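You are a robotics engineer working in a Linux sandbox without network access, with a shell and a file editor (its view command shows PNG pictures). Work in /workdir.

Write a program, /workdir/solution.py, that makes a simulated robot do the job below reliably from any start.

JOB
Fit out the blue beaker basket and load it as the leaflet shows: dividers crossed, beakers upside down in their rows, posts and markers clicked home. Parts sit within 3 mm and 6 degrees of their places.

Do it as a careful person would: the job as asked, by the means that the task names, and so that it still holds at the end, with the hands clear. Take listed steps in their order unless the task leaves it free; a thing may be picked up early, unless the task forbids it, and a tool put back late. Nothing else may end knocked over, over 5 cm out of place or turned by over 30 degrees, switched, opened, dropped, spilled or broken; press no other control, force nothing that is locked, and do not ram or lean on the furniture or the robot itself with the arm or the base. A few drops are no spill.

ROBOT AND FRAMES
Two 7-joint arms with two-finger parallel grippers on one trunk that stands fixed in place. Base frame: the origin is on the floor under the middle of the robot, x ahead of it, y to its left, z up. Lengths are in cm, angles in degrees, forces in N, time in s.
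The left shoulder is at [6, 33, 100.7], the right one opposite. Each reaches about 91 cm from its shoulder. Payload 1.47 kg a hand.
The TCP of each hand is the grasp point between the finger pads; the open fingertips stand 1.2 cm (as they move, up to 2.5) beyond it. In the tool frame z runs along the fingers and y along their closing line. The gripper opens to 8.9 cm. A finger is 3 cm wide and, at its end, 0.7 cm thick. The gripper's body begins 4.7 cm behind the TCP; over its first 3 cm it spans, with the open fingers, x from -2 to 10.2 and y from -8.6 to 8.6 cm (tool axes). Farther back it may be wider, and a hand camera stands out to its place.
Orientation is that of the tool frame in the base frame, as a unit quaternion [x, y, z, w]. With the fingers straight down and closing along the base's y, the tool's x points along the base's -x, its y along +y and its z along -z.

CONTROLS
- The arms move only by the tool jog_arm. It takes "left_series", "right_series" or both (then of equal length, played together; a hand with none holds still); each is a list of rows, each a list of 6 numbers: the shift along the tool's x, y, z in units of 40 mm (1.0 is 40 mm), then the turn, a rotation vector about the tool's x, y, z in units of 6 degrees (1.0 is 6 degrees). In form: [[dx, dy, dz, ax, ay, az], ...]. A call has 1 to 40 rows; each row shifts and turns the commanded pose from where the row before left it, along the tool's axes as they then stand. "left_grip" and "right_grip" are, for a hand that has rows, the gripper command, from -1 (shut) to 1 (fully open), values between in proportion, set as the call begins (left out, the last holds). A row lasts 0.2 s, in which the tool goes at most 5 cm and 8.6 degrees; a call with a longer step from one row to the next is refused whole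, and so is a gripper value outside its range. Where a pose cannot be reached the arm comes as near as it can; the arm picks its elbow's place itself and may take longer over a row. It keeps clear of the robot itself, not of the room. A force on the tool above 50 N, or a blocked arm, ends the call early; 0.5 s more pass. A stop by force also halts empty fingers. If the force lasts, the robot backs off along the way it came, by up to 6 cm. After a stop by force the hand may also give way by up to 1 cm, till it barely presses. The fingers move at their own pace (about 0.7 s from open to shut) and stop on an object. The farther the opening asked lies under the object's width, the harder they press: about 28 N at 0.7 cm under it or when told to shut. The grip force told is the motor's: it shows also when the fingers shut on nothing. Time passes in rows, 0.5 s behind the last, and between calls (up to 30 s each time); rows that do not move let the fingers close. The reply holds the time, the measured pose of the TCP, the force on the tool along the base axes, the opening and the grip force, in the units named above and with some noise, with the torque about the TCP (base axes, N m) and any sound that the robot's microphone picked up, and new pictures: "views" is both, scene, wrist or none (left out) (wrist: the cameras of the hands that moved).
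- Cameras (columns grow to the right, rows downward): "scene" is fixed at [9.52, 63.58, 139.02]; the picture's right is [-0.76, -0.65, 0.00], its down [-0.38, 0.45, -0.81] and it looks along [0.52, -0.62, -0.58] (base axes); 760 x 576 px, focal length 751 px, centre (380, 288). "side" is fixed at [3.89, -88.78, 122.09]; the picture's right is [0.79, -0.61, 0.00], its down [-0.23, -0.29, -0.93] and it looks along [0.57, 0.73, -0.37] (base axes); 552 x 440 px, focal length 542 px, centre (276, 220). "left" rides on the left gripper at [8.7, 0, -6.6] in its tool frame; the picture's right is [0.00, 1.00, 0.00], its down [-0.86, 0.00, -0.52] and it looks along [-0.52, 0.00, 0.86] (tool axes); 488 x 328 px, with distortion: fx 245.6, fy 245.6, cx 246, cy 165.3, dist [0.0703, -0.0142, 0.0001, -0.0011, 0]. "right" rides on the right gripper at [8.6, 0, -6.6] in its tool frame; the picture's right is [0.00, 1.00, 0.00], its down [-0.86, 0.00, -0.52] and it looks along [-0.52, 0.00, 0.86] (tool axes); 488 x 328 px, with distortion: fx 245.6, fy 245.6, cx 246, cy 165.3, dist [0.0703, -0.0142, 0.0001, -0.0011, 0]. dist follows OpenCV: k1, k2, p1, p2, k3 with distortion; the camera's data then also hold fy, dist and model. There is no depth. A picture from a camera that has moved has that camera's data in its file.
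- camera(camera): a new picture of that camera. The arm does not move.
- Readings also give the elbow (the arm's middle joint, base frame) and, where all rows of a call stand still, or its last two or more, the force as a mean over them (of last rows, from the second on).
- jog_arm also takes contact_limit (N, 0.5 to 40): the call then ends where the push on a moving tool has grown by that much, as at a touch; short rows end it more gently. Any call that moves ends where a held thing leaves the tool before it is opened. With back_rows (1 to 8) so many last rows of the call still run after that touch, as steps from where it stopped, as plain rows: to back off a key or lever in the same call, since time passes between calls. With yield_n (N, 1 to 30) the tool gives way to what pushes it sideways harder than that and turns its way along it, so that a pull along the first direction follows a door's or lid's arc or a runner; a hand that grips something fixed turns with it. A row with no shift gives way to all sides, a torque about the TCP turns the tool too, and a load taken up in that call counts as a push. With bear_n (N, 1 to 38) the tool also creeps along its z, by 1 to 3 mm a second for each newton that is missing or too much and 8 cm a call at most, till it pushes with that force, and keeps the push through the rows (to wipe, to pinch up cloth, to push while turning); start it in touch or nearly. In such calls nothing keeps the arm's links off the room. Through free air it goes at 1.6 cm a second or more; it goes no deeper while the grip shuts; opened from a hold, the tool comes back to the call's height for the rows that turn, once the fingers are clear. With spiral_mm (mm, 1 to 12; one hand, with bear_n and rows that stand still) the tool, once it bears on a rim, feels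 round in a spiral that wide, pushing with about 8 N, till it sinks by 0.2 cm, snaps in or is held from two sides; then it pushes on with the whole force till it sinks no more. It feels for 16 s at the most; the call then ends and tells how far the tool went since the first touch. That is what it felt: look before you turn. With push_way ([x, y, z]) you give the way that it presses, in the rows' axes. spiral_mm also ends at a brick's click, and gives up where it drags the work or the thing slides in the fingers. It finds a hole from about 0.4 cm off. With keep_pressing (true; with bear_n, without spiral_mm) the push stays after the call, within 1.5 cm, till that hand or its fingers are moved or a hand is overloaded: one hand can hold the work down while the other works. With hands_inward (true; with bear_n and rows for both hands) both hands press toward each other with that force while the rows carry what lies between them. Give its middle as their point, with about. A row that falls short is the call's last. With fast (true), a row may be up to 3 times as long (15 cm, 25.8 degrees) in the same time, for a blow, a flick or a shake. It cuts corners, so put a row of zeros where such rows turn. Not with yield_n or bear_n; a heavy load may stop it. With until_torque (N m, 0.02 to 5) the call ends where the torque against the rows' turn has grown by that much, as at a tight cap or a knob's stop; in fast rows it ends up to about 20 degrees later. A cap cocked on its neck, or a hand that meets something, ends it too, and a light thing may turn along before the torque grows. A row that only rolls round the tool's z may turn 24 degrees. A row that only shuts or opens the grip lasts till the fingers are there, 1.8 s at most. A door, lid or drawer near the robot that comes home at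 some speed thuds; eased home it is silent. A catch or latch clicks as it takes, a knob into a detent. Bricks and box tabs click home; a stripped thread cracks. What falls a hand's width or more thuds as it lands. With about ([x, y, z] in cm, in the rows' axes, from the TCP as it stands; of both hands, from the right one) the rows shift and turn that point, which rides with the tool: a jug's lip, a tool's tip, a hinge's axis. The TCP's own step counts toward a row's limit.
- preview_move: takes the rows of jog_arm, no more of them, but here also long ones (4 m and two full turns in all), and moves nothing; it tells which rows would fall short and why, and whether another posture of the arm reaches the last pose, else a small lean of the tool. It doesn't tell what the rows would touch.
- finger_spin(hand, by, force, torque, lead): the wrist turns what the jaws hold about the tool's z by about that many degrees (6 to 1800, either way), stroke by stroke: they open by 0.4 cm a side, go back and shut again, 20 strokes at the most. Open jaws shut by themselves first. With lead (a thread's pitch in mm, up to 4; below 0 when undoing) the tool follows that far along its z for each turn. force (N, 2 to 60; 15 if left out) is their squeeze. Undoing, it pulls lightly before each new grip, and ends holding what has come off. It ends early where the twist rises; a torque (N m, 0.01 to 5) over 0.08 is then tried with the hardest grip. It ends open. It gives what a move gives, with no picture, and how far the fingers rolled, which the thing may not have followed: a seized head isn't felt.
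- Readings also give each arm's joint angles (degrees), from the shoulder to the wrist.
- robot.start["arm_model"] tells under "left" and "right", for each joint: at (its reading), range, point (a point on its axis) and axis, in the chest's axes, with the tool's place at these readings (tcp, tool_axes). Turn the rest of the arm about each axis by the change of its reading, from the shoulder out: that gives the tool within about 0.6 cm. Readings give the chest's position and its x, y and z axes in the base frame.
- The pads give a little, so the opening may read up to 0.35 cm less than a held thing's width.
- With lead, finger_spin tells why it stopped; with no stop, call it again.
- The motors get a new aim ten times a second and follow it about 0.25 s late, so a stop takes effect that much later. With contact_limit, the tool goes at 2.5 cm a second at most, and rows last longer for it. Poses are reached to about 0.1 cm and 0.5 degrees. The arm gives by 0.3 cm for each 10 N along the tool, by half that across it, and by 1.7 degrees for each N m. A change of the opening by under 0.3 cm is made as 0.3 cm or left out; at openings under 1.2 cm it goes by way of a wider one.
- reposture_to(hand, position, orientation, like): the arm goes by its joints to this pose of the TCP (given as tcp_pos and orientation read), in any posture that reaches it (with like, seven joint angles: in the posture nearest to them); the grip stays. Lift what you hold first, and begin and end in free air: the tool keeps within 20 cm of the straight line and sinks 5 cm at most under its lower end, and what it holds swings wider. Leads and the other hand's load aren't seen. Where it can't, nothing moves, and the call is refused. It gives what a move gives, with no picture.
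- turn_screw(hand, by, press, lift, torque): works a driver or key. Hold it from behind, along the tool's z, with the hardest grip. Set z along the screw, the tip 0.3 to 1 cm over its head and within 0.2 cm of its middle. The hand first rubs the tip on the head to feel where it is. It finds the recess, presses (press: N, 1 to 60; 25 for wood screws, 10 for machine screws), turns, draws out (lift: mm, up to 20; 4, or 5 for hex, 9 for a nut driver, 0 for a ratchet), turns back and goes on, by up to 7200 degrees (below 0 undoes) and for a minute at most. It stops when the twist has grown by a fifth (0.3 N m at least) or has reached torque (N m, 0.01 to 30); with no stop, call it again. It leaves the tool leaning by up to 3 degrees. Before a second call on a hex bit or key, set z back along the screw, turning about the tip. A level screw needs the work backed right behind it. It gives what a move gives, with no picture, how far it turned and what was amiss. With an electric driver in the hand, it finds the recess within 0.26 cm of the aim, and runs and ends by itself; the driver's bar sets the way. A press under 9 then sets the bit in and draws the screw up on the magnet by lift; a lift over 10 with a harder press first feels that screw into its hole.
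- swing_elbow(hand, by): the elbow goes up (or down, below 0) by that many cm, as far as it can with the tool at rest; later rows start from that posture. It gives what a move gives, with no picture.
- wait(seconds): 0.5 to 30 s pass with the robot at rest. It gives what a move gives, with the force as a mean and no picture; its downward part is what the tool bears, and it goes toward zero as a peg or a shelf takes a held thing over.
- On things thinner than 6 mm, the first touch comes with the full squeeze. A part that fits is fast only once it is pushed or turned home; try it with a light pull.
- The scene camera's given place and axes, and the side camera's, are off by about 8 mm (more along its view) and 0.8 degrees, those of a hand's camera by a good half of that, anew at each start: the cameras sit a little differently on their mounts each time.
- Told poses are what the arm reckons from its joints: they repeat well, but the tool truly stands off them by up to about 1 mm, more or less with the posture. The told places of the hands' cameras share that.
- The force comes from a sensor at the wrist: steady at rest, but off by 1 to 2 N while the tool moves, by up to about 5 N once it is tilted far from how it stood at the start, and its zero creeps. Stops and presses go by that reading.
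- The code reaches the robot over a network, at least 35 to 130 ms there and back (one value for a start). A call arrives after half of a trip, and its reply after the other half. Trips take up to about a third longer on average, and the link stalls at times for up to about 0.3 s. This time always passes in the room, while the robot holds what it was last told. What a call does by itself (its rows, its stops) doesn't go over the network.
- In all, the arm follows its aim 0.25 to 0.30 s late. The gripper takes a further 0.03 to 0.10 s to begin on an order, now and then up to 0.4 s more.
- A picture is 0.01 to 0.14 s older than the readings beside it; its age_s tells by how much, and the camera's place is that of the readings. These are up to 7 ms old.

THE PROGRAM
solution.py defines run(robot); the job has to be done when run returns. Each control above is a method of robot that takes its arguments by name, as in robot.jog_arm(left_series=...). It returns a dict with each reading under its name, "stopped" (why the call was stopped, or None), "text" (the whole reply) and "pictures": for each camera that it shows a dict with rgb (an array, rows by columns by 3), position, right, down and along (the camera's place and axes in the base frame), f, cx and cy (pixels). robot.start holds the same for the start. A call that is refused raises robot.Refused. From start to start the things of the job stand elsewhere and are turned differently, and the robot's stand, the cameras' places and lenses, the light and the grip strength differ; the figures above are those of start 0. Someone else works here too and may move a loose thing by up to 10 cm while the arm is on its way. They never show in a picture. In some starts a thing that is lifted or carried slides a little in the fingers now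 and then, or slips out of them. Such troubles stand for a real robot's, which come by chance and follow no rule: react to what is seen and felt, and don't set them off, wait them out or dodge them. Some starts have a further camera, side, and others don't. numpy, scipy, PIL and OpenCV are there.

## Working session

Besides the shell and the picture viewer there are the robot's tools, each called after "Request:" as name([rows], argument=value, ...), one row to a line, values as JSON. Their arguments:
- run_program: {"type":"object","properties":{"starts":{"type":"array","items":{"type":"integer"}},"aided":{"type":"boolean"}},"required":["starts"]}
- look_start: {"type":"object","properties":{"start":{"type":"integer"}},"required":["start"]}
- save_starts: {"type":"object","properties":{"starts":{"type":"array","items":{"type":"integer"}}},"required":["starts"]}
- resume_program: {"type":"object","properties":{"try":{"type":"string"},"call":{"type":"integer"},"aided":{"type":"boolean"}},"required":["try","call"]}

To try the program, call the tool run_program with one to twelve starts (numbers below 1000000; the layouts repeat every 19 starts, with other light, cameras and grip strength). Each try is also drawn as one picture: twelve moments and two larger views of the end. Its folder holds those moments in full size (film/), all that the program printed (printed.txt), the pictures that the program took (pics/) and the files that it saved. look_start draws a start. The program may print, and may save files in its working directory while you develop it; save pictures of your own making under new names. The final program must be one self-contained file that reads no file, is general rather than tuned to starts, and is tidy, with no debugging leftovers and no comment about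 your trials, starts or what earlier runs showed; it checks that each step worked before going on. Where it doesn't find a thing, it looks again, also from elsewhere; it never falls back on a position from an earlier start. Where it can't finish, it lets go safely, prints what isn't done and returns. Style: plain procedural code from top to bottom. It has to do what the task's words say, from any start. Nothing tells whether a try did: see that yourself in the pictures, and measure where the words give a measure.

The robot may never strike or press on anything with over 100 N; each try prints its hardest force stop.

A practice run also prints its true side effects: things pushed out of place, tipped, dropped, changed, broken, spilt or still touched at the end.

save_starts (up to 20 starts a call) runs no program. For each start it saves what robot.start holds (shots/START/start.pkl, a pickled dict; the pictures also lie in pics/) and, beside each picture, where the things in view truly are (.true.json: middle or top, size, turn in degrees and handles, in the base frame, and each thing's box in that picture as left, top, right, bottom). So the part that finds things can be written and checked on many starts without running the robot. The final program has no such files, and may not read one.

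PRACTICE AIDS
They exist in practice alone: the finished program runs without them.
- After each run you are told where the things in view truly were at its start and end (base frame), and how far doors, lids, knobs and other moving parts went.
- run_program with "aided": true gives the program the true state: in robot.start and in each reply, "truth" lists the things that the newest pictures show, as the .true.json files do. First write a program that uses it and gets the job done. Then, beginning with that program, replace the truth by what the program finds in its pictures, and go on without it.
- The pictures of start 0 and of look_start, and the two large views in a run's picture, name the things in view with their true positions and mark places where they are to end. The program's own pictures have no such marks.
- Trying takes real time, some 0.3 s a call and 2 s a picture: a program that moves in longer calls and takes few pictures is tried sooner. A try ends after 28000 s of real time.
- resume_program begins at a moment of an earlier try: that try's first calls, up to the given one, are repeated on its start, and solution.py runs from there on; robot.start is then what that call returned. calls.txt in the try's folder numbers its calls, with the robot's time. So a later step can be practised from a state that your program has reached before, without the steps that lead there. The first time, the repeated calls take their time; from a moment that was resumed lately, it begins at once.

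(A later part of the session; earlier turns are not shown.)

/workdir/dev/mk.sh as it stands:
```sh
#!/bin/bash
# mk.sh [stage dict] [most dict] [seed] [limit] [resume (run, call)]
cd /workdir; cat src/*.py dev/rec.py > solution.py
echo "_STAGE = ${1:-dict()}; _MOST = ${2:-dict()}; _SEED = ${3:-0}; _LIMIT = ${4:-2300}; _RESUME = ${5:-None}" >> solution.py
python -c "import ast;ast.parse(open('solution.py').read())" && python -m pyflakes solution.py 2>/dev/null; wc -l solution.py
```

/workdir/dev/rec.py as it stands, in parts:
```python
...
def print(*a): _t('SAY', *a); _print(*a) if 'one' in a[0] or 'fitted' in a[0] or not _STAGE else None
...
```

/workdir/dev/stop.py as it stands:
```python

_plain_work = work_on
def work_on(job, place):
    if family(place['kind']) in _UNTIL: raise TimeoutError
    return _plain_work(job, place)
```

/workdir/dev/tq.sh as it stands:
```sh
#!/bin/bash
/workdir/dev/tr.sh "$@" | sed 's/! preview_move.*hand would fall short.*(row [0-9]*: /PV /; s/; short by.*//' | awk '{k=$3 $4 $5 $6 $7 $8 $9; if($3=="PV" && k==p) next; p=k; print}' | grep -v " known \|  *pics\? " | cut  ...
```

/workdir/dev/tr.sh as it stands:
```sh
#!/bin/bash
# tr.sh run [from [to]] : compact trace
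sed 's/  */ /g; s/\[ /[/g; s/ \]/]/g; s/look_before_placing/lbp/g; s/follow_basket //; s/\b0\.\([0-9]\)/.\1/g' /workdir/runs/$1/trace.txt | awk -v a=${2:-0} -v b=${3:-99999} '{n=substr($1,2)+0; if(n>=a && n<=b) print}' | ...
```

```bash
cd /workdir && dev/tq.sh 032_start143 500 900 | grep -v "fit take\|fit measure" | cut -c1-150
```

```text
[502 772s] grip l 1.89 28.4
[509 780s] fit basket q .68 [.01 -.02 0. 0. 0. -.12] T [-.06 -.17 -.01] tilt 0/0
[510 781s] glide lead l 4 err [-.03 -.16 -.18] F [-.1 -.6 .6] w 1.89
[511 784s] glide lead l 10 STOP err [.02 -.11 2.02] F [-.3 .1 .5] w 1.89
[511 784s] SEAT False off [.01 -.06 2.32] F [-.3 .1 .5] []
[514 785s] fit basket q .71 [0. -.01 0. 0. 0. .04] T [-.06 -.18 -.01] tilt 0/0
[515 786s] glide lead l 4 err [-.06 -.03 .02] F [-.1 -.4 .8] w 1.89
[516 789s] glide lead l 10 err [-.08 -.04 -.02] F [.6 -.2 .3] w 1.89
[517 790s] glide click_home l err [-.08 -.07 .31] F [-1.6 1.3 6.2] w 1.89
[518 792s] glide click_home l err [-.03 -.09 .75] F [-2.8 2.5 12.3] w 1.89
[519 793s] ! jog_arm {'heard': 'snap'}
[519 793s] glide click_home l err [.08 -.15 1.08] F [-3.1 3.8 16.4] w 1.89
[519 793s] SEAT True off [-.02 -.05 .03] F [-3.1 3.8 16.4] ['snap']
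[522 797s] done put None
[522 797s] WORK post 1
[522 797s] TAKE post left tilt 0->0 yaw -90->-120 w 1.9 cost .2(.0) from [48.6 45.6 79.1] to [49.1 23.2 76.]
[530 809s] grip l 1.89 28.0
[533 812s] ! jog_arm {'stopped': 'the held thing left the tool'}
[533 812s] glide follow l STOP err [-.17 3.38 -.48] F [.3 -.7 .8] w .0
[533 812s] travel carry left ng left the tool; the commanded pose is now the measured one [49.09 23.23 87.39]
[533 812s] TROUBLE put lost
[533 812s] SAY post: lost
[535 815s] FORGET recover post [48.9 26.6 84.]
[553 854s] fit basket q .53 [.01 .1 0. 0. 0. -0.] T [.05 .02 -.01] tilt 0/0
[553 854s] fit basket q .53 [-0. 0. 0. 0. 0. 0.] T [.05 .02 -.01] tilt 0/0
[564 878s] FORGET check_known orange marker [48.6 30.9 75.7]
[564 878s] upright post 1
[564 878s] .57 [52.3 32.6 75.1] [-.09 -1. -.01] T [.01 -.08 .2] tilt 90/90
[564 878s] .48 [53.2 32.6 75.4] [-.07 -1. .03] T [.89 -.12 .52] tilt 90/88
[564 878s] .47 [53.2 32.5 75.5] [.13 .99 -.04] T [.86 -.19 .55] tilt 90/92
[575 906s] .57 [52.3 32.6 75.] [-.1 -1. .01] T [.02 -.06 .1] tilt 90/89
[575 906s] .50 [52.4 32.6 74.8] [-.13 -.99 .07] T [.12 -.06 -.07] tilt 90/86
[575 906s] .50 [52.4 32.6 74.8] [-.13 -.99 .07] T [.14 -.07 -.09] tilt 90/86
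[575 906s] settled [52.32 32.64 75.] [-.1 -1. .01] T [.02 -.06 .1] tilt 90/89
[575 906s] .72 [47. 28.4 75.7] [-.02 -.01 1.] 
[575 906s] .72 [47. 28.4 75.7] [-.02 -.02 1.] 
[575 906s] .72 [47. 28.4 75.7] [-.02 -.01 1.] 
[591 940s] .73 [47. 28.4 75.6] [.03 .01 -1.] 
[591 940s] .73 [47. 28.4 75.7] [-.03 -.01 1.] 
[591 940s] .72 [47. 28.4 75.7] [-.03 -.01 1.] 
[591 940s] fit settle orange marker q .87 [-.01 -.01 .1 0. 0. .58] 
[591 940s] settled [46.97 28.35 75.69] [0. 0. 1.] 
[591 940s] WORK post 2
[591 940s] TAKE post left tilt 4->4 yaw -96->-96 w 1.9 cost 3.7(1.4) from [52.3 32.6 75.] to relay
[600 965s] grip l 1.28 28.0
[601 966s] ! jog_arm {'stopped': 'the held thing left the tool'}
[601 966s] glide take l STOP err [-.01 -.06 -1.43] F [.1 -.4 .9] w .0
[601 966s] TROUBLE take lost
[601 966s] SAY post: lost
[603 968s] FORGET recover post [52.3 32.6 76.4]
[622 1007s] fit basket q .56 [-.01 -.02 0. 0. 0. .03] T [.04 -0. -.01] tilt 0/0
[622 1007s] fit basket q .55 [-0. -0. 0. 0. 0. -0.] T [.04 -0. -.01] tilt 0/0
[633 1031s] upright post 1
[633 1031s] .60 [52.5 32.6 75.1] [-.08 -1. -.01] T [.08 -.01 .19] tilt 90/90
[633 1031s] .60 [52.5 32.6 75.1] [-.08 -1. -.01] T [.08 -.01 .19] tilt 90/90
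[633 1031s] .60 [52.5 32.6 75.] [-.09 -1. .01] T [.14 0. .11] tilt 90/89
[645 1062s] .55 [52.8 32.6 74.4] [-.08 -1. -.03] T [.39 0. -.47] tilt 90/91
[645 1062s] .54 [52.8 32.6 74.4] [-.08 -1. -.02] T [.39 0. -.47] tilt 90/91
[645 1062s] .54 [52.8 32.6 74.4] [-.08 -1. -.02] T [.39 0. -.48] tilt 90/91
[645 1062s] settled [52.79 32.6 74.43] [-.08 -1. -.03] T [.39 0. -.47] tilt 90/91
[645 1062s] WORK post 3
[645 1062s] TAKE orange marker left tilt 2->0 yaw 170->-180 w 2.0 cost .2(.0) from [47. 28.4 75.7] to [58.6 31.3 74.4]
[653 1076s] grip l 1.99 27.6
[658 1084s] glide lead l 3 STOP err [.02 -.02 1.1] F [-.4 -.3 .7] w 1.99
[660 1086s] done set_down None
[660 1086s] WORK post 4
[660 1086s] TAKE orange marker left tilt 0->0 yaw 180->-180 w 2.0 cost .1(.0) from [58.6 31.3 75.5] to [58.6 31.3 74.4]
[669 1097s] grip l 1.99 27.9
[674 1103s] glide lead l 3 STOP err [-.04 -0. .98] F [-.3 -.2 .5] w 1.99
[676 1106s] done set_down None
[676 1106s] WORK post 5
[676 1106s] TAKE orange marker left tilt 0->0 yaw 180->-180 w 2.0 cost .1(.0) from [58.6 31.3 75.5] to [58.6 31.3 74.4]
[685 1116s] grip l 1.99 27.8
[690 1123s] glide lead l 3 STOP err [-.02 .01 1.01] F [-.6 0. .8] w 1.99
[692 1125s] done set_down None
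[692 1125s] WORK post 6
[692 1125s] TAKE orange marker left tilt 0->0 yaw 180->-180 w 2.0 cost .1(.0) from [58.6 31.3 75.5] to [58.6 31.3 74.4]
[701 1136s] grip l 1.99 27.5
[706 1142s] glide lead l 3 STOP err [.04 -.02 1.02] F [-.4 0. .6] w 1.99
[708 1145s] done set_down None
[708 1145s] WORK post 7
[708 1145s] TAKE orange marker left tilt 0->0 yaw 180->-180 w 2.0 cost .1(.0) from [58.7 31.3 75.5] to [58.6 31.3 74.4]
[716 1154s] grip l 1.99 27.9
[721 1161s] glide lead l 3 STOP err [-.12 .03 1.14] F [-.2 .2 .8] w 1.99
[723 1163s] done set_down None
[723 1163s] WORK post 8
[723 1163s] TAKE orange marker left tilt 0->0 yaw 180->-180 w 2.0 cost .1(.0) from [58.5 31.3 75.5] to [58.6 31.3 74.4]
[732 1173s] grip l 1.99 27.7
[737 1180s] glide lead l 3 STOP err [.08 -.04 .97] F [-.6 .4 1.1] w 1.99
[739 1182s] done set_down None
[739 1182s] WORK orange marker 1
[739 1182s] TAKE orange marker left tilt 9->9 yaw -170->-180 w 2.0 cost 2.1(.5) from [58.7 31.3 75.5] to [48.4 3.1 77.]
[748 1195s] grip l 1.99 27.6
[754 1203s] fit basket q .61 [-.08 -.17 0. 0. 0. -.09] T [-.04 -.18 -.01] tilt 0/0
[754 1203s] overhang .00
[755 1204s] glide lead l 4 err [.02 -.09 .02] F [-.3 -.1 .4] w 1.99
[756 1207s] glide lead l 10 STOP err [.11 0. .61] F [-.5 -.6 .7] w 1.99
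[756 1207s] SEAT False off [.11 .03 .91] F [-.5 -.6 .7] []
[759 1208s] fit basket q .64 [.02 .08 0. 0. 0. .08] T [-.02 -.1 -.01] tilt 0/0
[759 1208s] overhang .00
[760 1210s] glide lead l 4 err [-.12 -.03 .03] F [-.6 -.4 .3] w 1.99
[761 1212s] glide lead l 10 err [0. 0. .03] F [1.5 1.5 .8] w 1.99
[762 1214s] glide click_home l err [-.04 -.06 .33] F [-1.5 2.4 7.2] w 1.99
[763 1215s] glide click_home l err [.01 -.14 .75] F [-3.5 4.1 16.] w 1.99
[764 1217s] ! jog_arm {'heard': 'snap'}
[764 1217s] glide click_home l err [.12 -.27 1.09] F [-3.7 4. 20.8] w 1.99
[764 1217s] SEAT True off [.02 -.01 .05] F [-3.7 4. 20.8] ['snap']
[767 1220s] done put None
[767 1220s] WORK green marker 1
[767 1220s] TAKE green marker right tilt 0->0 yaw 0->0 w 2.0 cost 1.4(.5) from [44. 10. 75.2] to [48.2 17. 77.]
[778 1243s] grip r 1.99 28.3
[782 1247s] fit basket q .89 [.04 .14 0. 0. 0. -.04] T [.02 .04 -.01] tilt 0/0
[782 1247s] overhang .00
[783 1248s] glide lead r 4 err [.09 -.01 -.1] F [.7 0. -.8] w 1.99
[784 1251s] glide lead r 10 STOP err [.08 .03 .64] F [.1 -.4 -.3] w 1.99
[784 1251s] SEAT False off [.07 .02 .94] F [.1 -.4 -.3] []
[787 1253s] fit basket q .90 [.01 .05 0. 0. 0. .12] T [.03 .09 -.01] tilt 0/0
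[787 1253s] overhang .00
[788 1254s] glide lead r 4 err [.03 -.03 .02] F [.7 -.1 -.2] w 1.99
[789 1257s] glide lead r 10 err [-.02 -.06 .02] F [.8 -.3 -.2] w 1.99
[790 1258s] glide click_home r err [-.01 .03 .37] F [-2.7 -2.2 4.6] w 1.99
[791 1260s] glide click_home r err [.07 .11 .81] F [-3.4 -3.3 10.1] w 1.99
[792 1261s] glide click_home r err [.18 .21 1.25] F [-3.3 -3.7 14.6] w 1.99
[793 1262s] ! jog_arm {'heard': 'snap'}
[793 1262s] glide click_home r err [.28 .32 1.59] F [-3.2 -3.5 19.1] w 1.99
[793 1262s] SEAT True off [.03 .01 .1] F [-3.2 -3.5 19.1] ['snap']
[796 1266s] done put None
[811 1294s] fit basket q .55 [.04 -.11 0. 0. 0. -.18] T [.07 -.01 -.01] tilt 0/0
[811 1294s] WORK red beaker 2
[811 1294s] TAKE red beaker left tilt 0->0 yaw 120->120 w 5.0 cost .1(.0) from [70.1 18.3 79.3] to [70.3 18.3 74.5]
[818 1304s] grip l 4.81 27.7
[823 1307s] fit basket q .54 [-.12 -.04 0. 0. 0. .04] T [-.05 -.06 -.01] tilt 0/0
[824 1308s] glide lead l 4 err [-.08 -.15 -.2] F [-.5 -.1 .3] w 4.81
[825 1311s] glide lead l 4 err [-.06 -.18 -.12] F [-.5 0. .1] w 4.81
[826 1312s] glide lead l 3 STOP err [-.03 -.18 .75] F [-.8 -.3 .8] w 4.81
[827 1314s] glide lead l 4 err [-.02 -.03 -.07] F [-.6 -.1 -.2] w 4.81
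[828 1315s] glide lead l 3 STOP err [0. -.05 .77] F [-.6 -.1 .7] w 4.81
[829 1316s] glide lead l 4 err [.01 .02 -.02] F [-.8 -.1 -.1] w 4.81
[830 1318s] glide lead l 3 STOP err [.03 -.02 .75] F [-.7 -.2 .7] w 4.81
[830 1318s] SEAT True off [.04 .06 .05] F [-.7 -.2 .7] ['snap']
[833 1321s] fit basket q .51 [-.03 -.02 0. 0. 0. .06] T [-.07 -.08 -.01] tilt 0/0
[833 1321s] fit finish red beaker q .64 [-.1 -.02 0. 0. 0. 0.] T [-.03 -.04 -.06] tilt 180/180
[833 1321s] done put None
[850 1355s] fit basket q .50 [.09 .08 0. 0. 0. .03] T [.01 0. -.01] tilt 0/0
[850 1355s] WORK white beaker 2
[850 1355s] TAKE white beaker right tilt 4->5 yaw -150->-140 w 5.0 cost .8(.0) from [62.2 2. 78.8] to [62.3 2.2 74.5]
[859 1374s] grip r 4.91 27.9
[864 1378s] fit basket q .46 [.04 .06 0. 0. 0. -.19] T [.05 .07 -.01] tilt 0/0
[865 1379s] glide lead r 4 err [.08 -.05 -.15] F [.9 .4 -1.1] w 4.91
[866 1382s] glide lead r 4 err [.08 .02 -.19] F [.3 .3 -.5] w 4.91
[867 1384s] glide lead r 3 STOP err [.08 .02 .74] F [.8 -.5 .2] w 4.91
[867 1384s] SEAT True off [.05 -.01 .04] F [.8 -.5 .2] ['snap']
[870 1386s] fit basket q .41 [.01 .01 0. 0. 0. .01] T [.06 .08 -.01] tilt 0/0
[870 1386s] fit finish white beaker q .71 [-.01 .01 0. 0. 0. 0.] T [-.03 .04 -.06] tilt 180/180
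[870 1386s] done put None
[870 1386s] WORK white beaker 2
[870 1386s] TAKE white beaker left tilt 0->0 yaw 120->120 w 5.0 cost .8(.0) from [62.1 18.4 78.8] to [62.3 18.3 74.5]
[873 1393s] glide follow r err [.08 -.25 -.35] F [.7 0. -.2] w 6.32
[880 1405s] grip l 4.96 27.9
[885 1408s] fit basket q .36 [-.08 -.07 0. 0. 0. .21] T [-.02 0. -.01] tilt 0/0
[885 1408s] rim .48
[886 1410s] glide lead l 4 err [-.01 -.14 .1] F [-.7 -.1 .3] w 4.96
[887 1412s] glide lead l 4 err [-.01 -.17 .13] F [-.6 -.1 .2] w 4.96
[888 1414s] glide lead l 3 STOP err [.02 -.14 .76] F [-.6 .3 .8] w 4.96
[889 1415s] glide lead l 4 err [-.03 -.02 -.01] F [-.8 -.2 0.] w 4.96
[890 1417s] glide lead l 3 STOP err [-.02 .02 .74] F [-.7 .1 1.1] w 4.96
[891 1418s] glide lead l 4 err [-.08 -.03 .04] F [-.7 0. -.1] w 4.96
[892 1420s] glide lead l 3 STOP err [0. .01 .78] F [-.7 0. .7] w 4.96
[892 1420s] SEAT True off [.02 .01 .08] F [-.7 0. .7] ['snap']
[895 1422s] fit basket q .33 [-.09 -.07 0. 0. 0. -.17] T [-.12 -.07 -.01] tilt 0/0
[895 1422s] fit finish white beaker q .64 [-.09 -.04 0. 0. 0. 0.] T [-.1 -.06 -.06] tilt 180/180
[895 1422s] done put None
```

```bash
cd /workdir && sed -n 1,55p src/e_plan.py; sed -n 97,284p src/e_plan.py
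```

```text
# ---------------------------------------------------------------- planning grips

# How high above its place a part is held for a last look, and how far off the hand stops before it takes one.
HOVER = {"divider": 9.0, "beaker": 6.8, "post": 4.0, "marker": 4.0}
APPROACH = 6.5
# For round parts: how far from an end the fingers cross the axis, how far their tips reach beyond it, and how far
# they may stand to one side of it. The first of each is the best.
ROUND_GRIPS = {"beaker": ((1.8, 0.9), (0.9,), ()),
               "post": ((2.8, 1.2), (1.1, 0.5, 0.0), (-0.5, 0.5)),
               "marker": ((0.7, 0.4), (0.7, 0.35, 0.0), (-0.35, 0.35, -0.7, 0.7))}


def places():
    """What goes where in the basket's frame, in the leaflet's order."""
    wanted = [("white divider", shift(x, 0, FLOOR) @ turn("z", 90)) for x in (GROOVE, -GROOVE)]
    wanted += [("yellow divider", shift(0, y, FLOOR)) for y in (-GROOVE, GROOVE)]
    wanted += [(kind, shift(x, y, FLOOR)) for kind, x in zip(BEAKERS, (CELL, 0, -CELL)) for y in (-CELL, 0, CELL)]
    wanted += [("post", shift(x, y, POST_FOOT)) for x in (SOCKET, -SOCKET) for y in (-SOCKET, SOCKET)]
    wanted += [(kind, shift(STUD_X, y, TAB_TOP)) for kind, y in zip(MARKERS, (-STUD_Y, STUD_Y))]
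    return [{"kind": kind, "pose": pose, "thing": None, "tries": 0} for kind, pose in wanted]


def round_holds(kind):
    """Ways to take a round part across its axis: the pose of the point between the fingertips, a cost,
    and whether the part can be put into the basket so."""
    depths, beyonds, asides = ROUND_GRIPS[family(kind)]
    top = HEIGHT[kind]
    heights = {top - depths[0]: 0, top - depths[1]: 0.9, top / 2: 0.3, depths[0]: 0.4, depths[1]: 1.0}
    for pitch, height, (rank, beyond) in itertools.product(range(-180, 180, 5), heights, enumerate(beyonds)):
        placing = abs(pitch) <= 60 and height >= top / 2
        if placing and (rank == 0 or abs(pitch) >= 30) or pitch % 15 == 0:
            for aside in (0,) + (asides if abs(pitch) <= 45 and rank == 0 and height > top / 2 else ()):
                tips = shift(aside, 0, height) @ pointing(0, pitch) @ shift(z=beyond)
                yield tips, heights[height] + 0.5 * rank + 0.7 * abs(aside), placing


def divider_holds(kind):
    """Ways to take a divider, told as for a round part: by its faces over any edge, or by its two long edges."""
    top = HEIGHT[kind]
    edges = [(shift(x, 0, top), abs(x) / 3, abs(x) <= 2) for x in (0, -2, 2, -6.5, 6.5, -9.5, 9.5)]
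    edges += [(upside_down(kind) @ shift(x, 0, top), 0.3 + abs(x) / 8, False) for x in (0, -3.5, 3.5, -7, 7, -10, 10)]
    edges += [(shift(12.03 * way, 0, top / 2) @ turn("y", 90 * way), 1.5, False) for way in (-1, 1)]
    for (edge, cost, placing), (depth, shallow) in itertools.product(edges, ((3.0, 0), (1.2, 0.9), (0.2, 2.0))):
        for pitch in range(-45, 46, 5 if placing else 15):
            yield edge @ shift(z=-depth) @ pointing(0, pitch) @ shift(z=1.1), cost + shallow, placing and depth > 1
    for x, side, pitch in itertools.product((0, -3.5, 3.5, -7, 7, -10, 10), (-90, 90), range(-40, 41, 20)):
        for beyond, slant in itertools.product((1.3, 0.45), (0, -20, 20)):
            depth = beyond + top / 2 * np.sin(np.radians(abs(slant)))
            tips = turn("x", side + slant) @ pointing(0, pitch) @ shift(z=depth)
            yield shift(x, 0, top / 2) @ tips, 1.5 - beyond / 2 + abs(slant) / 15, False


@functools.cache
def stances(job, hand, thing, poses, grip, things, tight=False):
    """The ways for a hand to come to a grip on a part that has one of some poses, and to go again. If it is `tight`,
    the fingertips may touch what it lies on, but mustn't catch on anything as they shut. Gives the part's pose
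    turned to suit each way, its cost, and the wrist's roll."""
    poses = (np.asarray(poses)[:, None] @ twists(thing["kind"])).reshape(-1, 4, 4)
    tools = poses @ grip["pose"]
    lever = poses[:, :3, :3] @ (middle(thing) - apply(grip["pose"], (0, 0, fingertips(grip["width"]) - 1)))
    costs = (tilt_cost(tools) + 0.15 * np.linalg.norm(lever[:, :2], axis=1)
             + np.maximum(arm_cost(job, hand, tools), arm_cost(job, hand, backed(tools, APPROACH))))
    for failed in job["failed"][hand]:
        distances = np.linalg.norm(tools[:, :3, 3] - failed[:3, 3], axis=1)
        costs += (distances < 4) + 3 * ((distances < 1.5) & (np.abs(tools[:, :3, 1] @ failed[:3, 1]) > 0.9))
    points, room = hand_skin(grip["open"]), np.full(len(tools), 9.0)
    first, least = (0.4, 0.08) if tight else (0, 0.25)
    checks = [(points[::9], first, 0, things), (points, APPROACH, 3, things)]
    checks += [(points, back, 0, things) for back in (first, 1.5, 3.5, APPROACH)]
    checks += [(some, first, 0, without(things, job["table"])) for some in shutting(grip) if tight]
    for some, back, rise, near in checks:
        left = np.isfinite(costs) & (room > least)
        if left.any():
            room[left] = np.minimum(room[left], clearances(raised(backed(tools[left], back), rise), some, near, 1.3))
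    costs = costs + np.where(room > least, np.maximum(1.3 - room, 0) ** 2, np.inf)
    usable = np.isfinite(costs)
    return poses[usable], costs[usable], arm_strain(job, hand, tools)[3][usable]


def least_tilt_cost(kind, poses, grip):
    return tilt_cost(np.asarray(poses)[:, None] @ twists(kind) @ grip["pose"]).min()


def ways_to_take(job, hand, thing, grip, things):
    """The stances for taking a part as it lies; they are kept until the next step of the work."""
    key = hand, id(grip), thing["pose"].tobytes(), sum(known["pose"] for known in things).tobytes()
    if key not in job["stances"]:
        others = without(things, thing)
        job["stances"][key] = stances(job, hand, thing, [thing["pose"]], grip, others, "fallen" in thing)
    return job["stances"][key]


def plan_move(job, choices, goals, things, hands=HANDS, placing=True):
    """The best way for one hand to take one of some parts and set it down at one of some poses, or None."""
    best, kind = {"cost": np.inf}, choices[0]["kind"]
    at_goal = things if len(choices) > 1 else without(things, choices[0])
    poses = [thing["pose"] for thing in choices]
    bounds = [(grip["cost"] + least_tilt_cost(kind, poses, grip), least_tilt_cost(kind, goals, grip), grip)
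              for grip in grips(kind) if grip["placing"] or not placing]
    bounds.sort(key=lambda bound: bound[0] + bound[1])
    for (to_take, to_put, grip), hand in itertools.product(bounds, hands):
        if to_take + to_put + 0.5 >= best["cost"]:
            break
        if len(choices) == 1 and not len(ways_to_take(job, hand, choices[0], grip, things)[0]):
            continue
        ends, end_costs, end_rolls = stances(job, hand, choices[0], goals, grip, at_goal, not placing)
        for thing in choices if len(ends) and to_take + end_costs.min() < best["cost"] else ():
            starts, start_costs, rolls = ways_to_take(job, hand, thing, grip, things)
            costs = (grip["cost"] + (start_costs + np.abs(rolls - present_roll(job, hand)) / 900)[:, None] + end_costs
                     + np.abs(rolls[:, None] - end_rolls) / 200
                     + np.linalg.norm(ends[:, :3, 3] - position(thing), axis=1) / 100)
            if costs.size and costs.min() < best["cost"]:
                first, last = np.unravel_index(costs.argmin(), costs.shape)
                best = {"cost": costs.min(), "hand": hand, "thing": thing, "grip": grip,
                        "start": starts[first], "end": ends[last]}
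    return best if np.isfinite(best["cost"]) else None


def picks(job, thing, things):
    """All the ways to pick a part up, the best first."""
    found = []
    for grip, hand in itertools.product(grips(thing["kind"]), HANDS):
        if np.isfinite(least_tilt_cost(thing["kind"], [thing["pose"]], grip)):
            starts, costs, _ = ways_to_take(job, hand, thing, grip, things)
            if len(costs):
                found.append({"cost": grip["cost"] + costs.min(), "hand": hand, "thing": thing, "grip": grip,
                              "start": starts[costs.argmin()]})
    return sorted(found, key=lambda pick: pick["cost"])


def finishing_grips(job, hand, thing, goal):
    """The best grips with which a hand can put a part into its place, each with the whole cost of that."""
    found = []
    for grip in grips(thing["kind"]):
        if grip["placing"] and least_tilt_cost(thing["kind"], [goal], grip) < 1.4:
            costs = stances(job, hand, thing, [goal], grip, without(job["things"], thing))[1]
            if len(costs):
                found.append((grip["cost"] + costs.min(), grip))
    return sorted(found, key=lambda pair: pair[0])[:40]


def second_grips(kind, held, width, offers):
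    """Of some grips and their costs, those that the other hand can take on a part while the first holds it with the
    tool's pose `held` in the part's frame. Gives each with its pose turned to suit, the best first."""
    giver, found = [hand_at(held, width)], []
    for cost, grip in offers:
        tools = twists(kind, 30) @ grip["pose"]
        angles = apart(tools[:, :3, 2], held[:3, 2])
        room = np.where(np.abs(angles - 90) < 26, 9.0, 0)
        for step, ahead, away in ((9, 0, 0), (1, 0, 0), (1, 2, 0), (1, 4.5, 0), (1, 0, 2), (1, 0, 4.5)):
            left = room > 0.6
            if left.any():
                moved = shift(*(away * held[:3, 2])) @ tools[left] @ shift(z=-ahead)
                room[left] = np.minimum(room[left], clearances(moved, hand_skin(grip["open"])[::step], giver))
        costs = cost + 2 * np.maximum(1.6 - room, 0) ** 2 + ((angles - 85) / 25) ** 2
        found += [(costs[k], {**grip, "pose": tools[k]}) for k in np.flatnonzero(room > 0.6)]
    return sorted(found, key=lambda pair: pair[0])


def meetings(job, thing, tools):
    """Poses low over the table at which both hands can hold a part, given their poses in its frame; the best first."""
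    left, right = (tools[hand][:3, 2] for hand in HANDS)
    up, side = -unit(left + right), unit(right - left)
    frame = shift(*(tools["left"][:3, 3] + tools["right"][:3, 3]) / 2)
    frame[:3, :3] = np.c_[np.cross(side, up), side, up]
    choices = list(itertools.product((9, 15, 21), range(-24, 25, 12), (7, 10, 13, 16, 19, 23), (-30, 0, 30), (0, -15)))
    poses = np.array([shift(job["table"]["pose"][0, 3] + x, y, job["level"] + z) @ turn("z", yaw) @ turn("y", pitch)
                      for x, y, z, yaw, pitch in choices]) @ inverse(frame)
    costs = np.array([z / 6 + abs(yaw) / 60 + abs(pitch) / 30 + abs(x - 15) / 12 for x, _, z, yaw, pitch in choices])
    for hand in HANDS:
        costs += tilt_cost(poses @ tools[hand]) / 3
        costs += np.maximum(*(arm_cost(job, hand, poses @ tools[hand] @ shift(z=-back)) for back in (0, APPROACH)))
    points = np.concatenate([apply(tools[hand], hand_skin(6.0)[::3]) for hand in HANDS]
                            + [part_skin(thing["kind"])[::3]])
    for k in np.argsort(costs)[:np.isfinite(costs).sum()]:
        if clearances([poses[k]], points, without(job["things"], thing))[0] > 2.2:
            yield poses[k]


def plan_pass(job, hand, thing, held, width, finishing, twice):
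    """A grip for the other hand on a part that this one holds, with which it can put the part into its place or,
    with `twice`, hand it back for that. Gives the cost and the grip, or None."""
    kind = thing["kind"]
    plain = [(grip["cost"], grip) for grip in grips(kind) if grip["cost"] < 1.3][::3]
    for cost, grip in second_grips(kind, held, width, plain if twice else finishing[other(hand)])[:12]:
        if next(meetings(job, thing, {hand: held, other(hand): grip["pose"]}), None) is not None:
            if not twice or plan_pass(job, other(hand), thing, grip["pose"], grip["open"], finishing, False):
                return cost, grip
    return None


def plan_relay(job, thing, goal):
    """A way to pick a part up from which it can be passed from hand to hand and then put into its place, or None."""
    ways, best = picks(job, thing, job["things"]), {"cost": np.inf}
    finishing = {hand: finishing_grips(job, hand, thing, goal) for hand in HANDS if ways}
    for twice, count in ((False, 30), (True, 5)):
        for way in [way for way in ways if finishing[way["hand"] if twice else other(way["hand"])]][:count]:
            if way["cost"] + 5 * twice < best["cost"]:
                passed = plan_pass(job, way["hand"], thing, way["grip"]["pose"], way["grip"]["open"], finishing, twice)
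                if passed and way["cost"] + passed[0] + 5 * twice < best["cost"]:
                    best = {**way, "cost": way["cost"] + passed[0] + 5 * twice, "finishing": finishing}
    return best if np.isfinite(best["cost"]) else None


def spots(job, thing):
    """Some free level places on the tray and the table for a part to stand on, the most open ones first."""
    poses = on_table(job, 2.5, 0)
    inset = apply(inverse(job["table"]["pose"]), poses[:, :3, 3])
    poses = poses[(inset[:, 0] > 4) & (np.abs(inset[:, 1] + TABLE_LENGTH / 2) < TABLE_LENGTH / 2 - 7)]
    for tray in [thing for thing in job["things"] if thing["kind"] == "tray"]:
        poses = np.r_[poses, [tray["pose"] @ shift(x, y) for x in (-9, 0, 9) for y in (-8.2, 0, 8.2)]]
    others, radius = without(job["things"], thing), max(thing["shape"][0]["high"][0] + 0.4, 2.5)
    column = skin([revolved([(radius, 0.2), (radius + 1, 4), (radius + 1, 10)], sides=12)], 1.5)
    poses = poses[clearances(poses, column, others) > 0.1]
    openness = np.minimum(gaps(poses[:, :3, 3] + (0, 0, 5), without(others, job["table"]), 12), 12)
    to_edge = np.minimum(apply(inverse(job["table"]["pose"]), poses[:, :3, 3])[:, 0], 10)
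    return peaks(poses, 20 + openness + to_edge - np.linalg.norm(poses[:, :3, 3] - position(thing), axis=1) / 8, 7, 10)


def plan_aside(job, thing, goal=None, later=None):
    """A way to stand a beaker or a marker on a free spot. If there is a goal, it has to be able to go there from that
    spot, among the things as they are or as they will be `later`."""
    free = spots(job, thing) if thing["kind"] in BEAKERS + MARKERS else []
    for _ in range(3):
        plan = plan_move(job, [thing], free, job["things"], placing=False) if free else None
        if not plan or goal is None:
            return plan
        if plan_move(job, [new_thing(thing["kind"], plan["end"])], [goal], without(later or job["things"], thing)):
            return plan
        free = [spot for spot in free if np.linalg.norm(spot[:3, 3] - plan["end"][:3, 3]) > 9]
    return None


def plan_laying(job, thing):
    """A way to lay a round part on its side on an open spot, with its top toward the robot."""
    radius = thing["shape"][0]["high"][0]
    goals = [shift(*spot[:3, 3]) @ shift(z=radius) @ turn("z", yaw) @ turn("y", 90) @ shift(*-middle(thing))
             for spot in spots(job, thing)[:3] for yaw in (150, 180, 210)]
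    if not goals or thing["kind"] in DIVIDERS:
        return None
    return plan_move(job, [thing], goals, job["things"], placing=False)
```

```bash
cd /workdir && python - <<'E'
import cv2,numpy as np,glob
fs=[f for f in sorted(glob.glob('runs/032_start143/pics/*.png')) if 560<int(f.split('/')[-1][:3])<760]
print([f.split('/')[-1][:-4] for f in fs])
ims=[]
for f in fs[:28]:
    e=cv2.imread(f); e=np.clip(255*(e[::-1,::-1]/255.)**.7,0,255).astype(np.uint8)
    cv2.putText(e,f.split('/')[-1][:-4],(5,20),0,.6,(0,255,255),2); ims.append(e)
import pickle; pickle.dump(ims,open('/tmp/ims.pkl','wb'))
sel=ims[7:15]
cv2.imwrite('v/a.png',np.vstack([np.hstack(sel[k:k+4]) for k in (0,4)]))
E
cat dev/sn.py | head -30; cat dev/res.sh
```

```text
['561_left', '575_left', '590_right', '593_right', '599_left', '602_left', '607_left', '610_left', '613_left', '618_left', '622_left', '625_left', '631_left', '636_left', '641_left', '649_left', '661_right', '664_right', '670_left', '674_left', '679_left', '682_left', '685_left', '691_left', '694_left', '698_left', '704_left', '710_left', '720_left', '726_left', '736_left', '743_left', '753_left', '759_left']
import sys,pickle,glob,cv2,numpy as np
# sn.py run "[idx]" cols scale
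out=[]
for a in sys.argv[3:]:
    run,idx=a.split(':'); d=glob.glob('/workdir/runs/%s*'%run)[0]
    s,l,sn=pickle.load(open(d+'/log.pkl','rb'))
    for i in eval('['+idx+']'):
        im=cv2.resize(sn[i]['picture']['raw'][::-1,::-1,::-1],(int(488*float(sys.argv[2])),int(328*float(sys.argv[2]))),interpolation=cv2.INTER_CUBIC)
        cv2.putText(im,'%s %d c%d'%(run[9:],i,sn[i]['n']),(4,14),0,.45,(0,255,255),1); out.append(im)
c=int(sys.argv[1])
while len(out)%c: out.append(np.zeros_like(out[0]))
cv2.imwrite('/workdir/v/a.png',np.vstack([np.hstack(out[k:k+c]) for k in range(0,len(out),c)]))
#!/bin/bash
# res.sh run call until
cd /workdir; dev/mk.sh "${4:-dict()}" "${5:-dict()}" ${6:-0} 2300 "('$1',$2)"; cat dev/stop.py >> solution.py; echo "_UNTIL=('$3',)" >> solution.py
```

View /workdir/v/a.png

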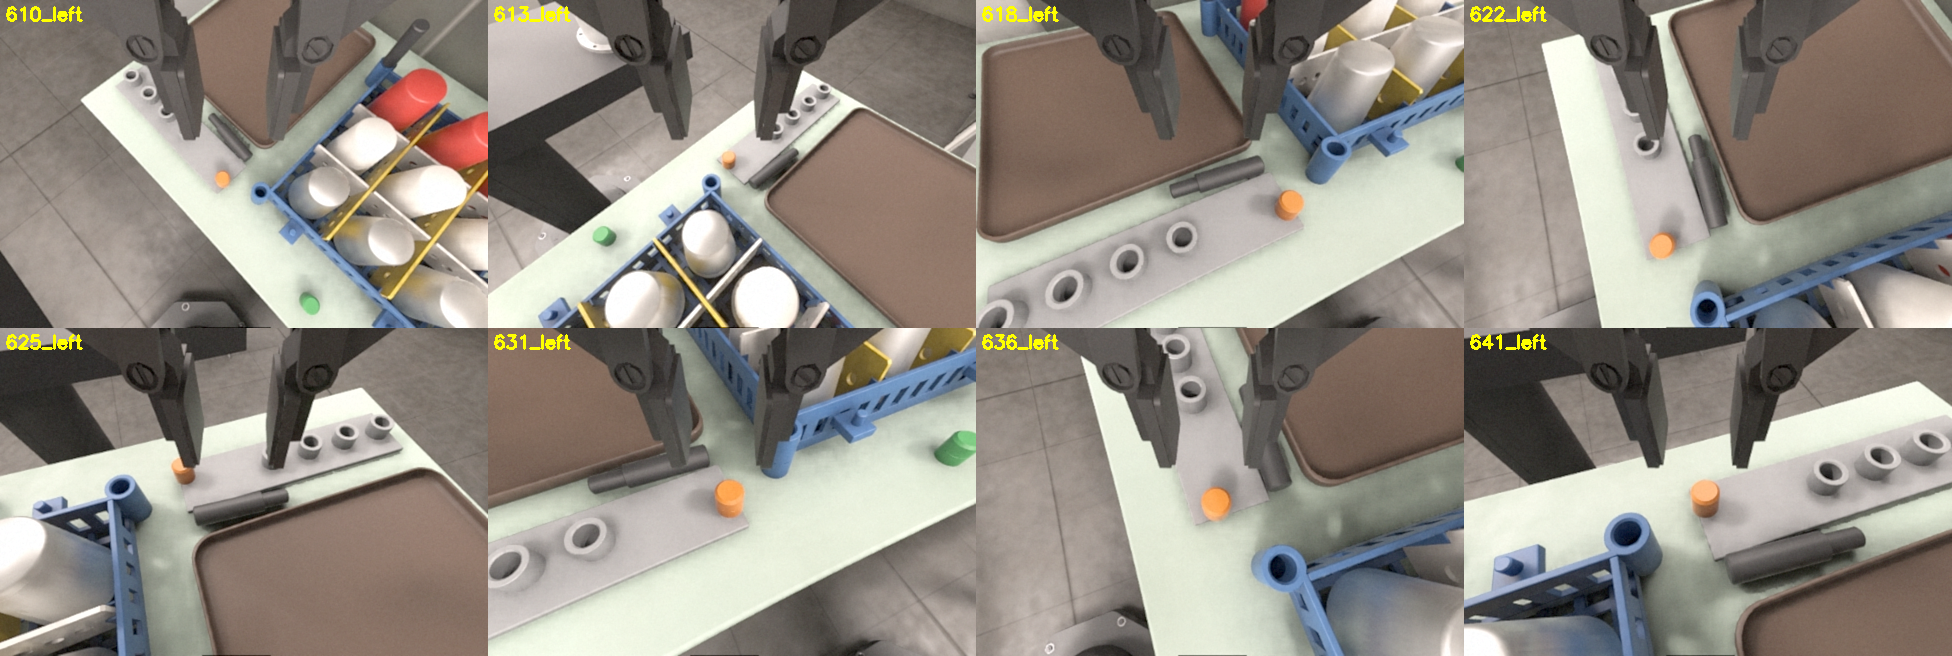

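```bash
cd /workdir && grep -n "^def " src/f_look.py src/d_find.py | cut -c1-110; sed -n '/^def settle/,/^def [a-z_]*(.*$/p' src/d_find.py src/f_look.py | head -60; sed -n '/^def inspect/,/^def look_again/p' src/f_look.py | head -60
```

```text
src/f_look.py:13:def look_about(job, views, swing=0, above=TALLEST):
src/f_look.py:27:def look_around(job, point, distance, swing=0, above=TALLEST):
src/f_look.py:37:def measure_basket(job, pictures, guess):
src/f_look.py:61:def stands_upright(marker, pictures, things):
src/f_look.py:69:def survey(job):
src/f_look.py:101:def loose(job, kind=None):
src/f_look.py:107:def missing(job, kind):
src/f_look.py:112:def vacate(job, thing):
src/f_look.py:118:def forget(job, thing):
src/f_look.py:124:def goal_of(job, place):
src/f_look.py:128:def misplacement(job, thing, place):
src/f_look.py:137:def set_basket(job, pose):
src/f_look.py:144:def follow_basket(job, pictures):
src/f_look.py:156:def find_basket_again(job, pictures):
src/f_look.py:169:def check_known(job, pictures):
src/f_look.py:182:def check_beakers(job):
src/f_look.py:191:def find_fallen(job, kind, pictures, radius):
src/f_look.py:213:def find_all_fallen(job, kinds, pictures, radius):
src/f_look.py:219:def look_again(job, near, swing=0):
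src/d_find.py:12:def rough_basket(pictures):
src/d_find.py:18:def basket_in(picture, guess):
src/d_find.py:27:def balance_colours(job, basket, pictures):
src/d_find.py:36:def seat_camera(job, hand, pictures):
src/d_find.py:53:def calibrate(job, sightings):
src/d_find.py:73:def find_scenery(basket, pictures):
src/d_find.py:84:def on_table(job, step, rise):
src/d_find.py:91:def stand_under(parts):
src/d_find.py:99:def body_likeness(thing, pictures, things, image="rgb"):
src/d_find.py:108:def search_upright(job, kind, pictures, count, least, witnesses=0):
src/d_find.py:140:def rate_pixels(job, kind, picture):
src/d_find.py:161:def rate_space(job, pictures, near, radius):
src/d_find.py:179:def jostle(poses, centre, count, distance, angle, chance):
src/d_find.py:185:def best_of_each_spot(poses, centre, scores, each, count):
src/d_find.py:196:def search_fallen(job, kind, pictures, near, radius):
src/d_find.py:234:def slots_shown(divider, pictures, things):
src/d_find.py:248:def hole_shown(marker, picture, things):
src/d_find.py:260:def marker_mark(marker, pose, pictures, things):
src/d_find.py:270:def settle(thing, pictures, things):
src/d_find.py:287:def showing(thing, pictures, things, least):
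def settle(thing, pictures, things):
    """The outline of a divider or a marker leaves open which way it lies: its openings tell that. A marker may stand
    on either end, lie in any direction or, less likely, be propped up on something."""
    if thing["kind"] in DIVIDERS:
        poses = [thing["pose"], thing["pose"] @ upside_down(thing["kind"])]
        thing["pose"] = max(poses, key=lambda pose: slots_shown({**thing, "pose": pose}, pictures, things))
    elif thing["kind"] in MARKERS:
        ways = [(0, 0), (180, 0), *itertools.product((90,), range(0, 360, 15)),
                *itertools.product((25, 55, 125, 155), range(0, 360, 30))]
        poses = [shift(*position(thing)) @ turn("z", yaw) @ turn("y", tip) @ shift(*-middle(thing))
                 for tip, yaw in ways]
        propped = np.array([tip % 90 > 0 for tip, _ in ways])
        best = np.argmax([marker_mark(thing, pose, pictures, things) for pose in poses] - 0.06 * propped)
        thing["pose"] = poses[best]
        fit(thing, pictures, things, (0.3, 0.3, 0.3, 8 * propped[best], 8 * propped[best], 3), (4, 3, 2))


def showing(thing, pictures, things, least):
```

```bash
cd /workdir && sed -n 191,236p src/f_look.py; sed -n 196,232p src/d_find.py; sed -n '/^def fit(/,/^def /p' src/c_see.py; cat dev/off2.py; grep -n "_RESUME\|def _\|^def run" dev/rec.py
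```

```text
def find_fallen(job, kind, pictures, radius):
    """Search some pictures for a fallen part, and make sure of it from close by. Tells whether it was found."""
    tried = []
    for mark, thing in search_fallen(job, kind, pictures, job["last seen"].get(kind, job["centre"]), radius):
        spot = position(thing)
        if mark > 0.15 and len(tried) < 2 and all(np.linalg.norm(spot - earlier) > 6 for earlier in tried):
            tried.append(spot)
            top = apply(thing["pose"], part_skin(kind))[:, 2].max() - job["level"]
            distance = {"divider": 30, "marker": 17}.get(family(kind), 23) + spot[2] - job["level"]
            close = look_around(job, spot, distance, 45, top + 1)
            views = close + showing(thing, pictures, job["things"], 12)[:3]
            size = HEIGHT[kind] + (10 if kind in DIVIDERS else 2)
            for mark, found in search_fallen(job, kind, views, spot, size)[:1]:
                if mark > 0.37:
                    settle(found, close, job["things"])
                    standing = kind not in DIVIDERS and lean(found["pose"]) < 6
                    found["pose"] = shift(*position(found) - middle(found)) if standing else found["pose"]
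                    job["things"].append({**found, "fallen": True})
                    return True
    return False


def find_all_fallen(job, kinds, pictures, radius):
    for kind in kinds:
        while missing(job, kind) and find_fallen(job, kind, pictures, radius):
            pass


def look_again(job, near, swing=0):
    """Things aren't where they were: look for them near a point, and then all over the table. What was lost first
    is looked for first, since it may lie on top of other parts."""
    kinds = sorted(PARTS, key=lambda kind: not missing(job, kind))
    pictures = look_about(job, OVERVIEWS, swing, 16)
    find_basket_again(job, pictures)
    pictures = look_around(job, near, 36, swing, 16) + pictures
    for radius in (22, 200):
        if radius > 100:
            pictures += look_about(job, TABLE_VIEWS, swing, 16)
        check_known(job, pictures)
        for kind in PARTS:
            if missing(job, kind) and kind not in MARKERS:
                search_upright(job, kind, pictures, missing(job, kind), 0.5, 3)
        find_all_fallen(job, kinds, pictures, radius)
        if not any(missing(job, kind) for kind in PARTS):
            break
    check_beakers(job)
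def search_fallen(job, kind, pictures, near, radius):
    """Look for a part that may lie in any way: first where its colour fills enough space, then where its
    outline shows. Gives the candidates, each with a mark, the best first."""
    model, chance = new_thing(kind, None), job["chance"]
    body, centre = body_points(model, 40), middle(model)
    angles = np.array((12.0, 3.0, 3.0) if kind in DIVIDERS else (9.0, 9.0, 0.0))
    for picture in pictures:
        rate_pixels(job, kind, picture)
    grid, votes = rate_space(job, pictures, near, radius)
    to_grid = np.diag([1 / VOXEL] * 3 + [1]) @ inverse(shift(*grid[0, 0, 0]) @ turn("z", heading(job["table"]["pose"])))

    def filling(poses):
        cells = np.clip(np.round(apply_each(to_grid @ poses, body)).astype(int), 0, np.array(votes.shape) - 1)
        return votes[cells[..., 0], cells[..., 1], cells[..., 2]].mean(1)

    weights = np.maximum(votes, 1e-3).ravel() ** 3
    poses = np.tile(np.eye(4), (60000, 1, 1))
    poses[:, :3, :3] = Rotation.random(len(poses), chance).as_matrix()
    poses[:, :3, 3] = (chance.choice(grid.reshape(-1, 3), len(poses), p=weights / weights.sum())
                       - np.einsum("nij,nj->ni", poses[:, :3, :3], chance.choice(body, len(poses))))
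    for size in (2.0, 1.3, 0.8):
        poses = best_of_each_spot(poses, centre, filling(poses), 60, 3000)
        poses = jostle(poses, centre, 10, 0.5 * size, angles * size, chance)
    poses = best_of_each_spot(poses, centre, filling(poses), 150, 3000)
    for probe, each, count in ((0.6, 15, 120), (0.45, 10, 70), (0.3, 6, 40), (0.25, 3, 0)):
        scores = evidence(model, poses, pictures, job["things"], probe) * np.clip(filling(poses) + 0.3, 0, 0.8)
        poses = best_of_each_spot(poses, centre, scores, each, count or 8)
        poses = jostle(poses, centre, 12, 0.7 * probe, angles * probe * 1.5, chance) if count else poses
    tries = []
    for pose, flip in itertools.product(poses, (np.eye(4), upside_down(kind))):
        thing = new_thing(kind, pose @ flip)
        frame = thing["pose"] @ shift(*centre)
        match = fit(thing, pictures, job["things"], np.r_[1, 1, 1, angles], (6, 4, 3, 2, 2), frame)
        if gaps(apply(thing["pose"], body), job["things"]).min() > -0.5:
            tries.append((match * body_likeness(thing, pictures, job["things"], "rating"), thing))
    return sorted(tries, key=lambda pair: -pair[0])

def fit(thing, pictures, things, spread, reaches=(5, 3, 2, 2), frame=None):
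    """Move a thing until its outline lies on the pictures' edges. `spread` tells how far it may be expected to shift
    and turn along the axes of `frame` (the base's axes at its middle, if left out). Gives the quality of the match."""
    frame = shift(*apply(thing["pose"], middle(thing))) if frame is None else frame
    first, drift = thing["pose"], np.zeros(6)
    for reach in reaches:
        points, normals, offsets, good = map(np.concatenate, zip(*[measure(thing, p, things, reach) for p in pictures]))
        drift += solve(leverage(frame, points, normals), offsets, good, np.array(spread, float), drift, 0.45 * reach)
        thing["pose"] = frame @ nudge(drift) @ inverse(frame) @ first
    return quality(thing, pictures, things)


def quality(thing, pictures, things):
exec(open('dev/off.py').read())
def runlog(run):
    return pickle.load(open(glob.glob('/workdir/runs/%s*'%run)[0]+'/log.pkl','rb'))
def restore(L,i):
    """job and picture as at snap i"""
    s,l,sn=L; e=sn[i]
    job={'readings':dict(s),'held':{h:None for h in HANDS},'balance':e['balance'],'mount':e['mount'],'heard':'','places':places(),'failed':{h:[] for h in HANDS},'stances':{},'last seen':{},'chance':np.random.default_rng(0)}
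    for n,k,r in l[:e['n']]: job['readings'].update(r)
    job['shoulder']={h:np.array(s["chest position"]) + s["arm_model"][h]["point"][1] for h in HANDS}
    job['aim']={h:tool(job,h) for h in HANDS}
    job['things']=[]
    for kind,pose,held,placed,*views in e['things']:
        t=new_thing(kind,pose); job['things'].append(t)
        if views and views[0] is not None: t['fallen']=True
        if kind=='basket': job['basket']=t; job['level']=pose[2,3]; job['centre']=pose[:3,3]
        if kind=='table': job['table']=t
        if placed: min([p for p in job['places'] if p['kind']==kind],key=lambda p:np.linalg.norm(goal_of(job,p)[:3,3]-pose[:3,3]))['thing']=t
        if held:
            h=min(HANDS,key=lambda h:np.linalg.norm(tool(job,h)[:3,3]-pose[:3,3])); job['held'][h]=t; t['in hand']=inverse(tool(job,h))@pose
    return job,picture_at(L,i,job)
def picture_at(L,i,job):
    e=L[2][i]; p=dict(e['picture']); p['raw']=p['raw'].astype(np.float32)
    p['own']=[new_thing('fingers',p['tool'],finger_shape(round(e['width'][p['camera']],1)))] if 'tool' in p else []
    develop(job,p); p['truth']=e['truth']; return p
def at_call(L,n): return next(i for i,e in enumerate(L[2]) if e['n']>=n)
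def stats(t,truth):
    k={'post':'stacking post'}.get(t['kind'],t['kind']); m=apply(t['pose'],(0,0,HEIGHT[t['kind']]/2))
    c=[x for x in truth if x['name']==k]
    if not c: return ''
    x=min(c,key=lambda x:np.linalg.norm(m-x['centre'])); return 'err %s lean %.0f/%s'%(m-x['centre'],lean(t['pose']),x['tilt'])
8:def _t(*a): _print('[%d %.0fs]' % (_S['n'], _S['clock']), *a, file=_TR, flush=True)
11:    def __init__(self, robot):
13:    def __getattr__(self, name):
31:def _wrap(name, after, before=None):
37:def _truths():
43:def _true(thing):
50:def _fit(r, pre, who, thing, pictures, things, spread, reaches=None, frame=None):
59:def _fallen(r, p, who, job, kind, pics, near, radius):
66:def _desc(r):
69:def _glide(r, p, who, job, hand, poses, *a, **k):
101:def _before_take(job, plan):
110:def _snap(r, p, who, job, camera):
118:def _judge():
128:def _keep(job, place):
137:    if not _RESUME: return _plain_survey(job)
138:    job.update(_pickle.loads(_S['old'][1][_RESUME[1]]))
142:def run(robot):
145:    if _RESUME:
146:        _S['old'] = _pickle.load(open('/workdir/runs/%s/jobs.pkl' % _RESUME[0], 'rb')); _S['n'] = _RESUME[1]
147:        old_log = _pickle.load(open('/workdir/runs/%s/log.pkl' % _RESUME[0], 'rb'))[1][:_RESUME[1]]; _LOG.extend(old_log)
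```

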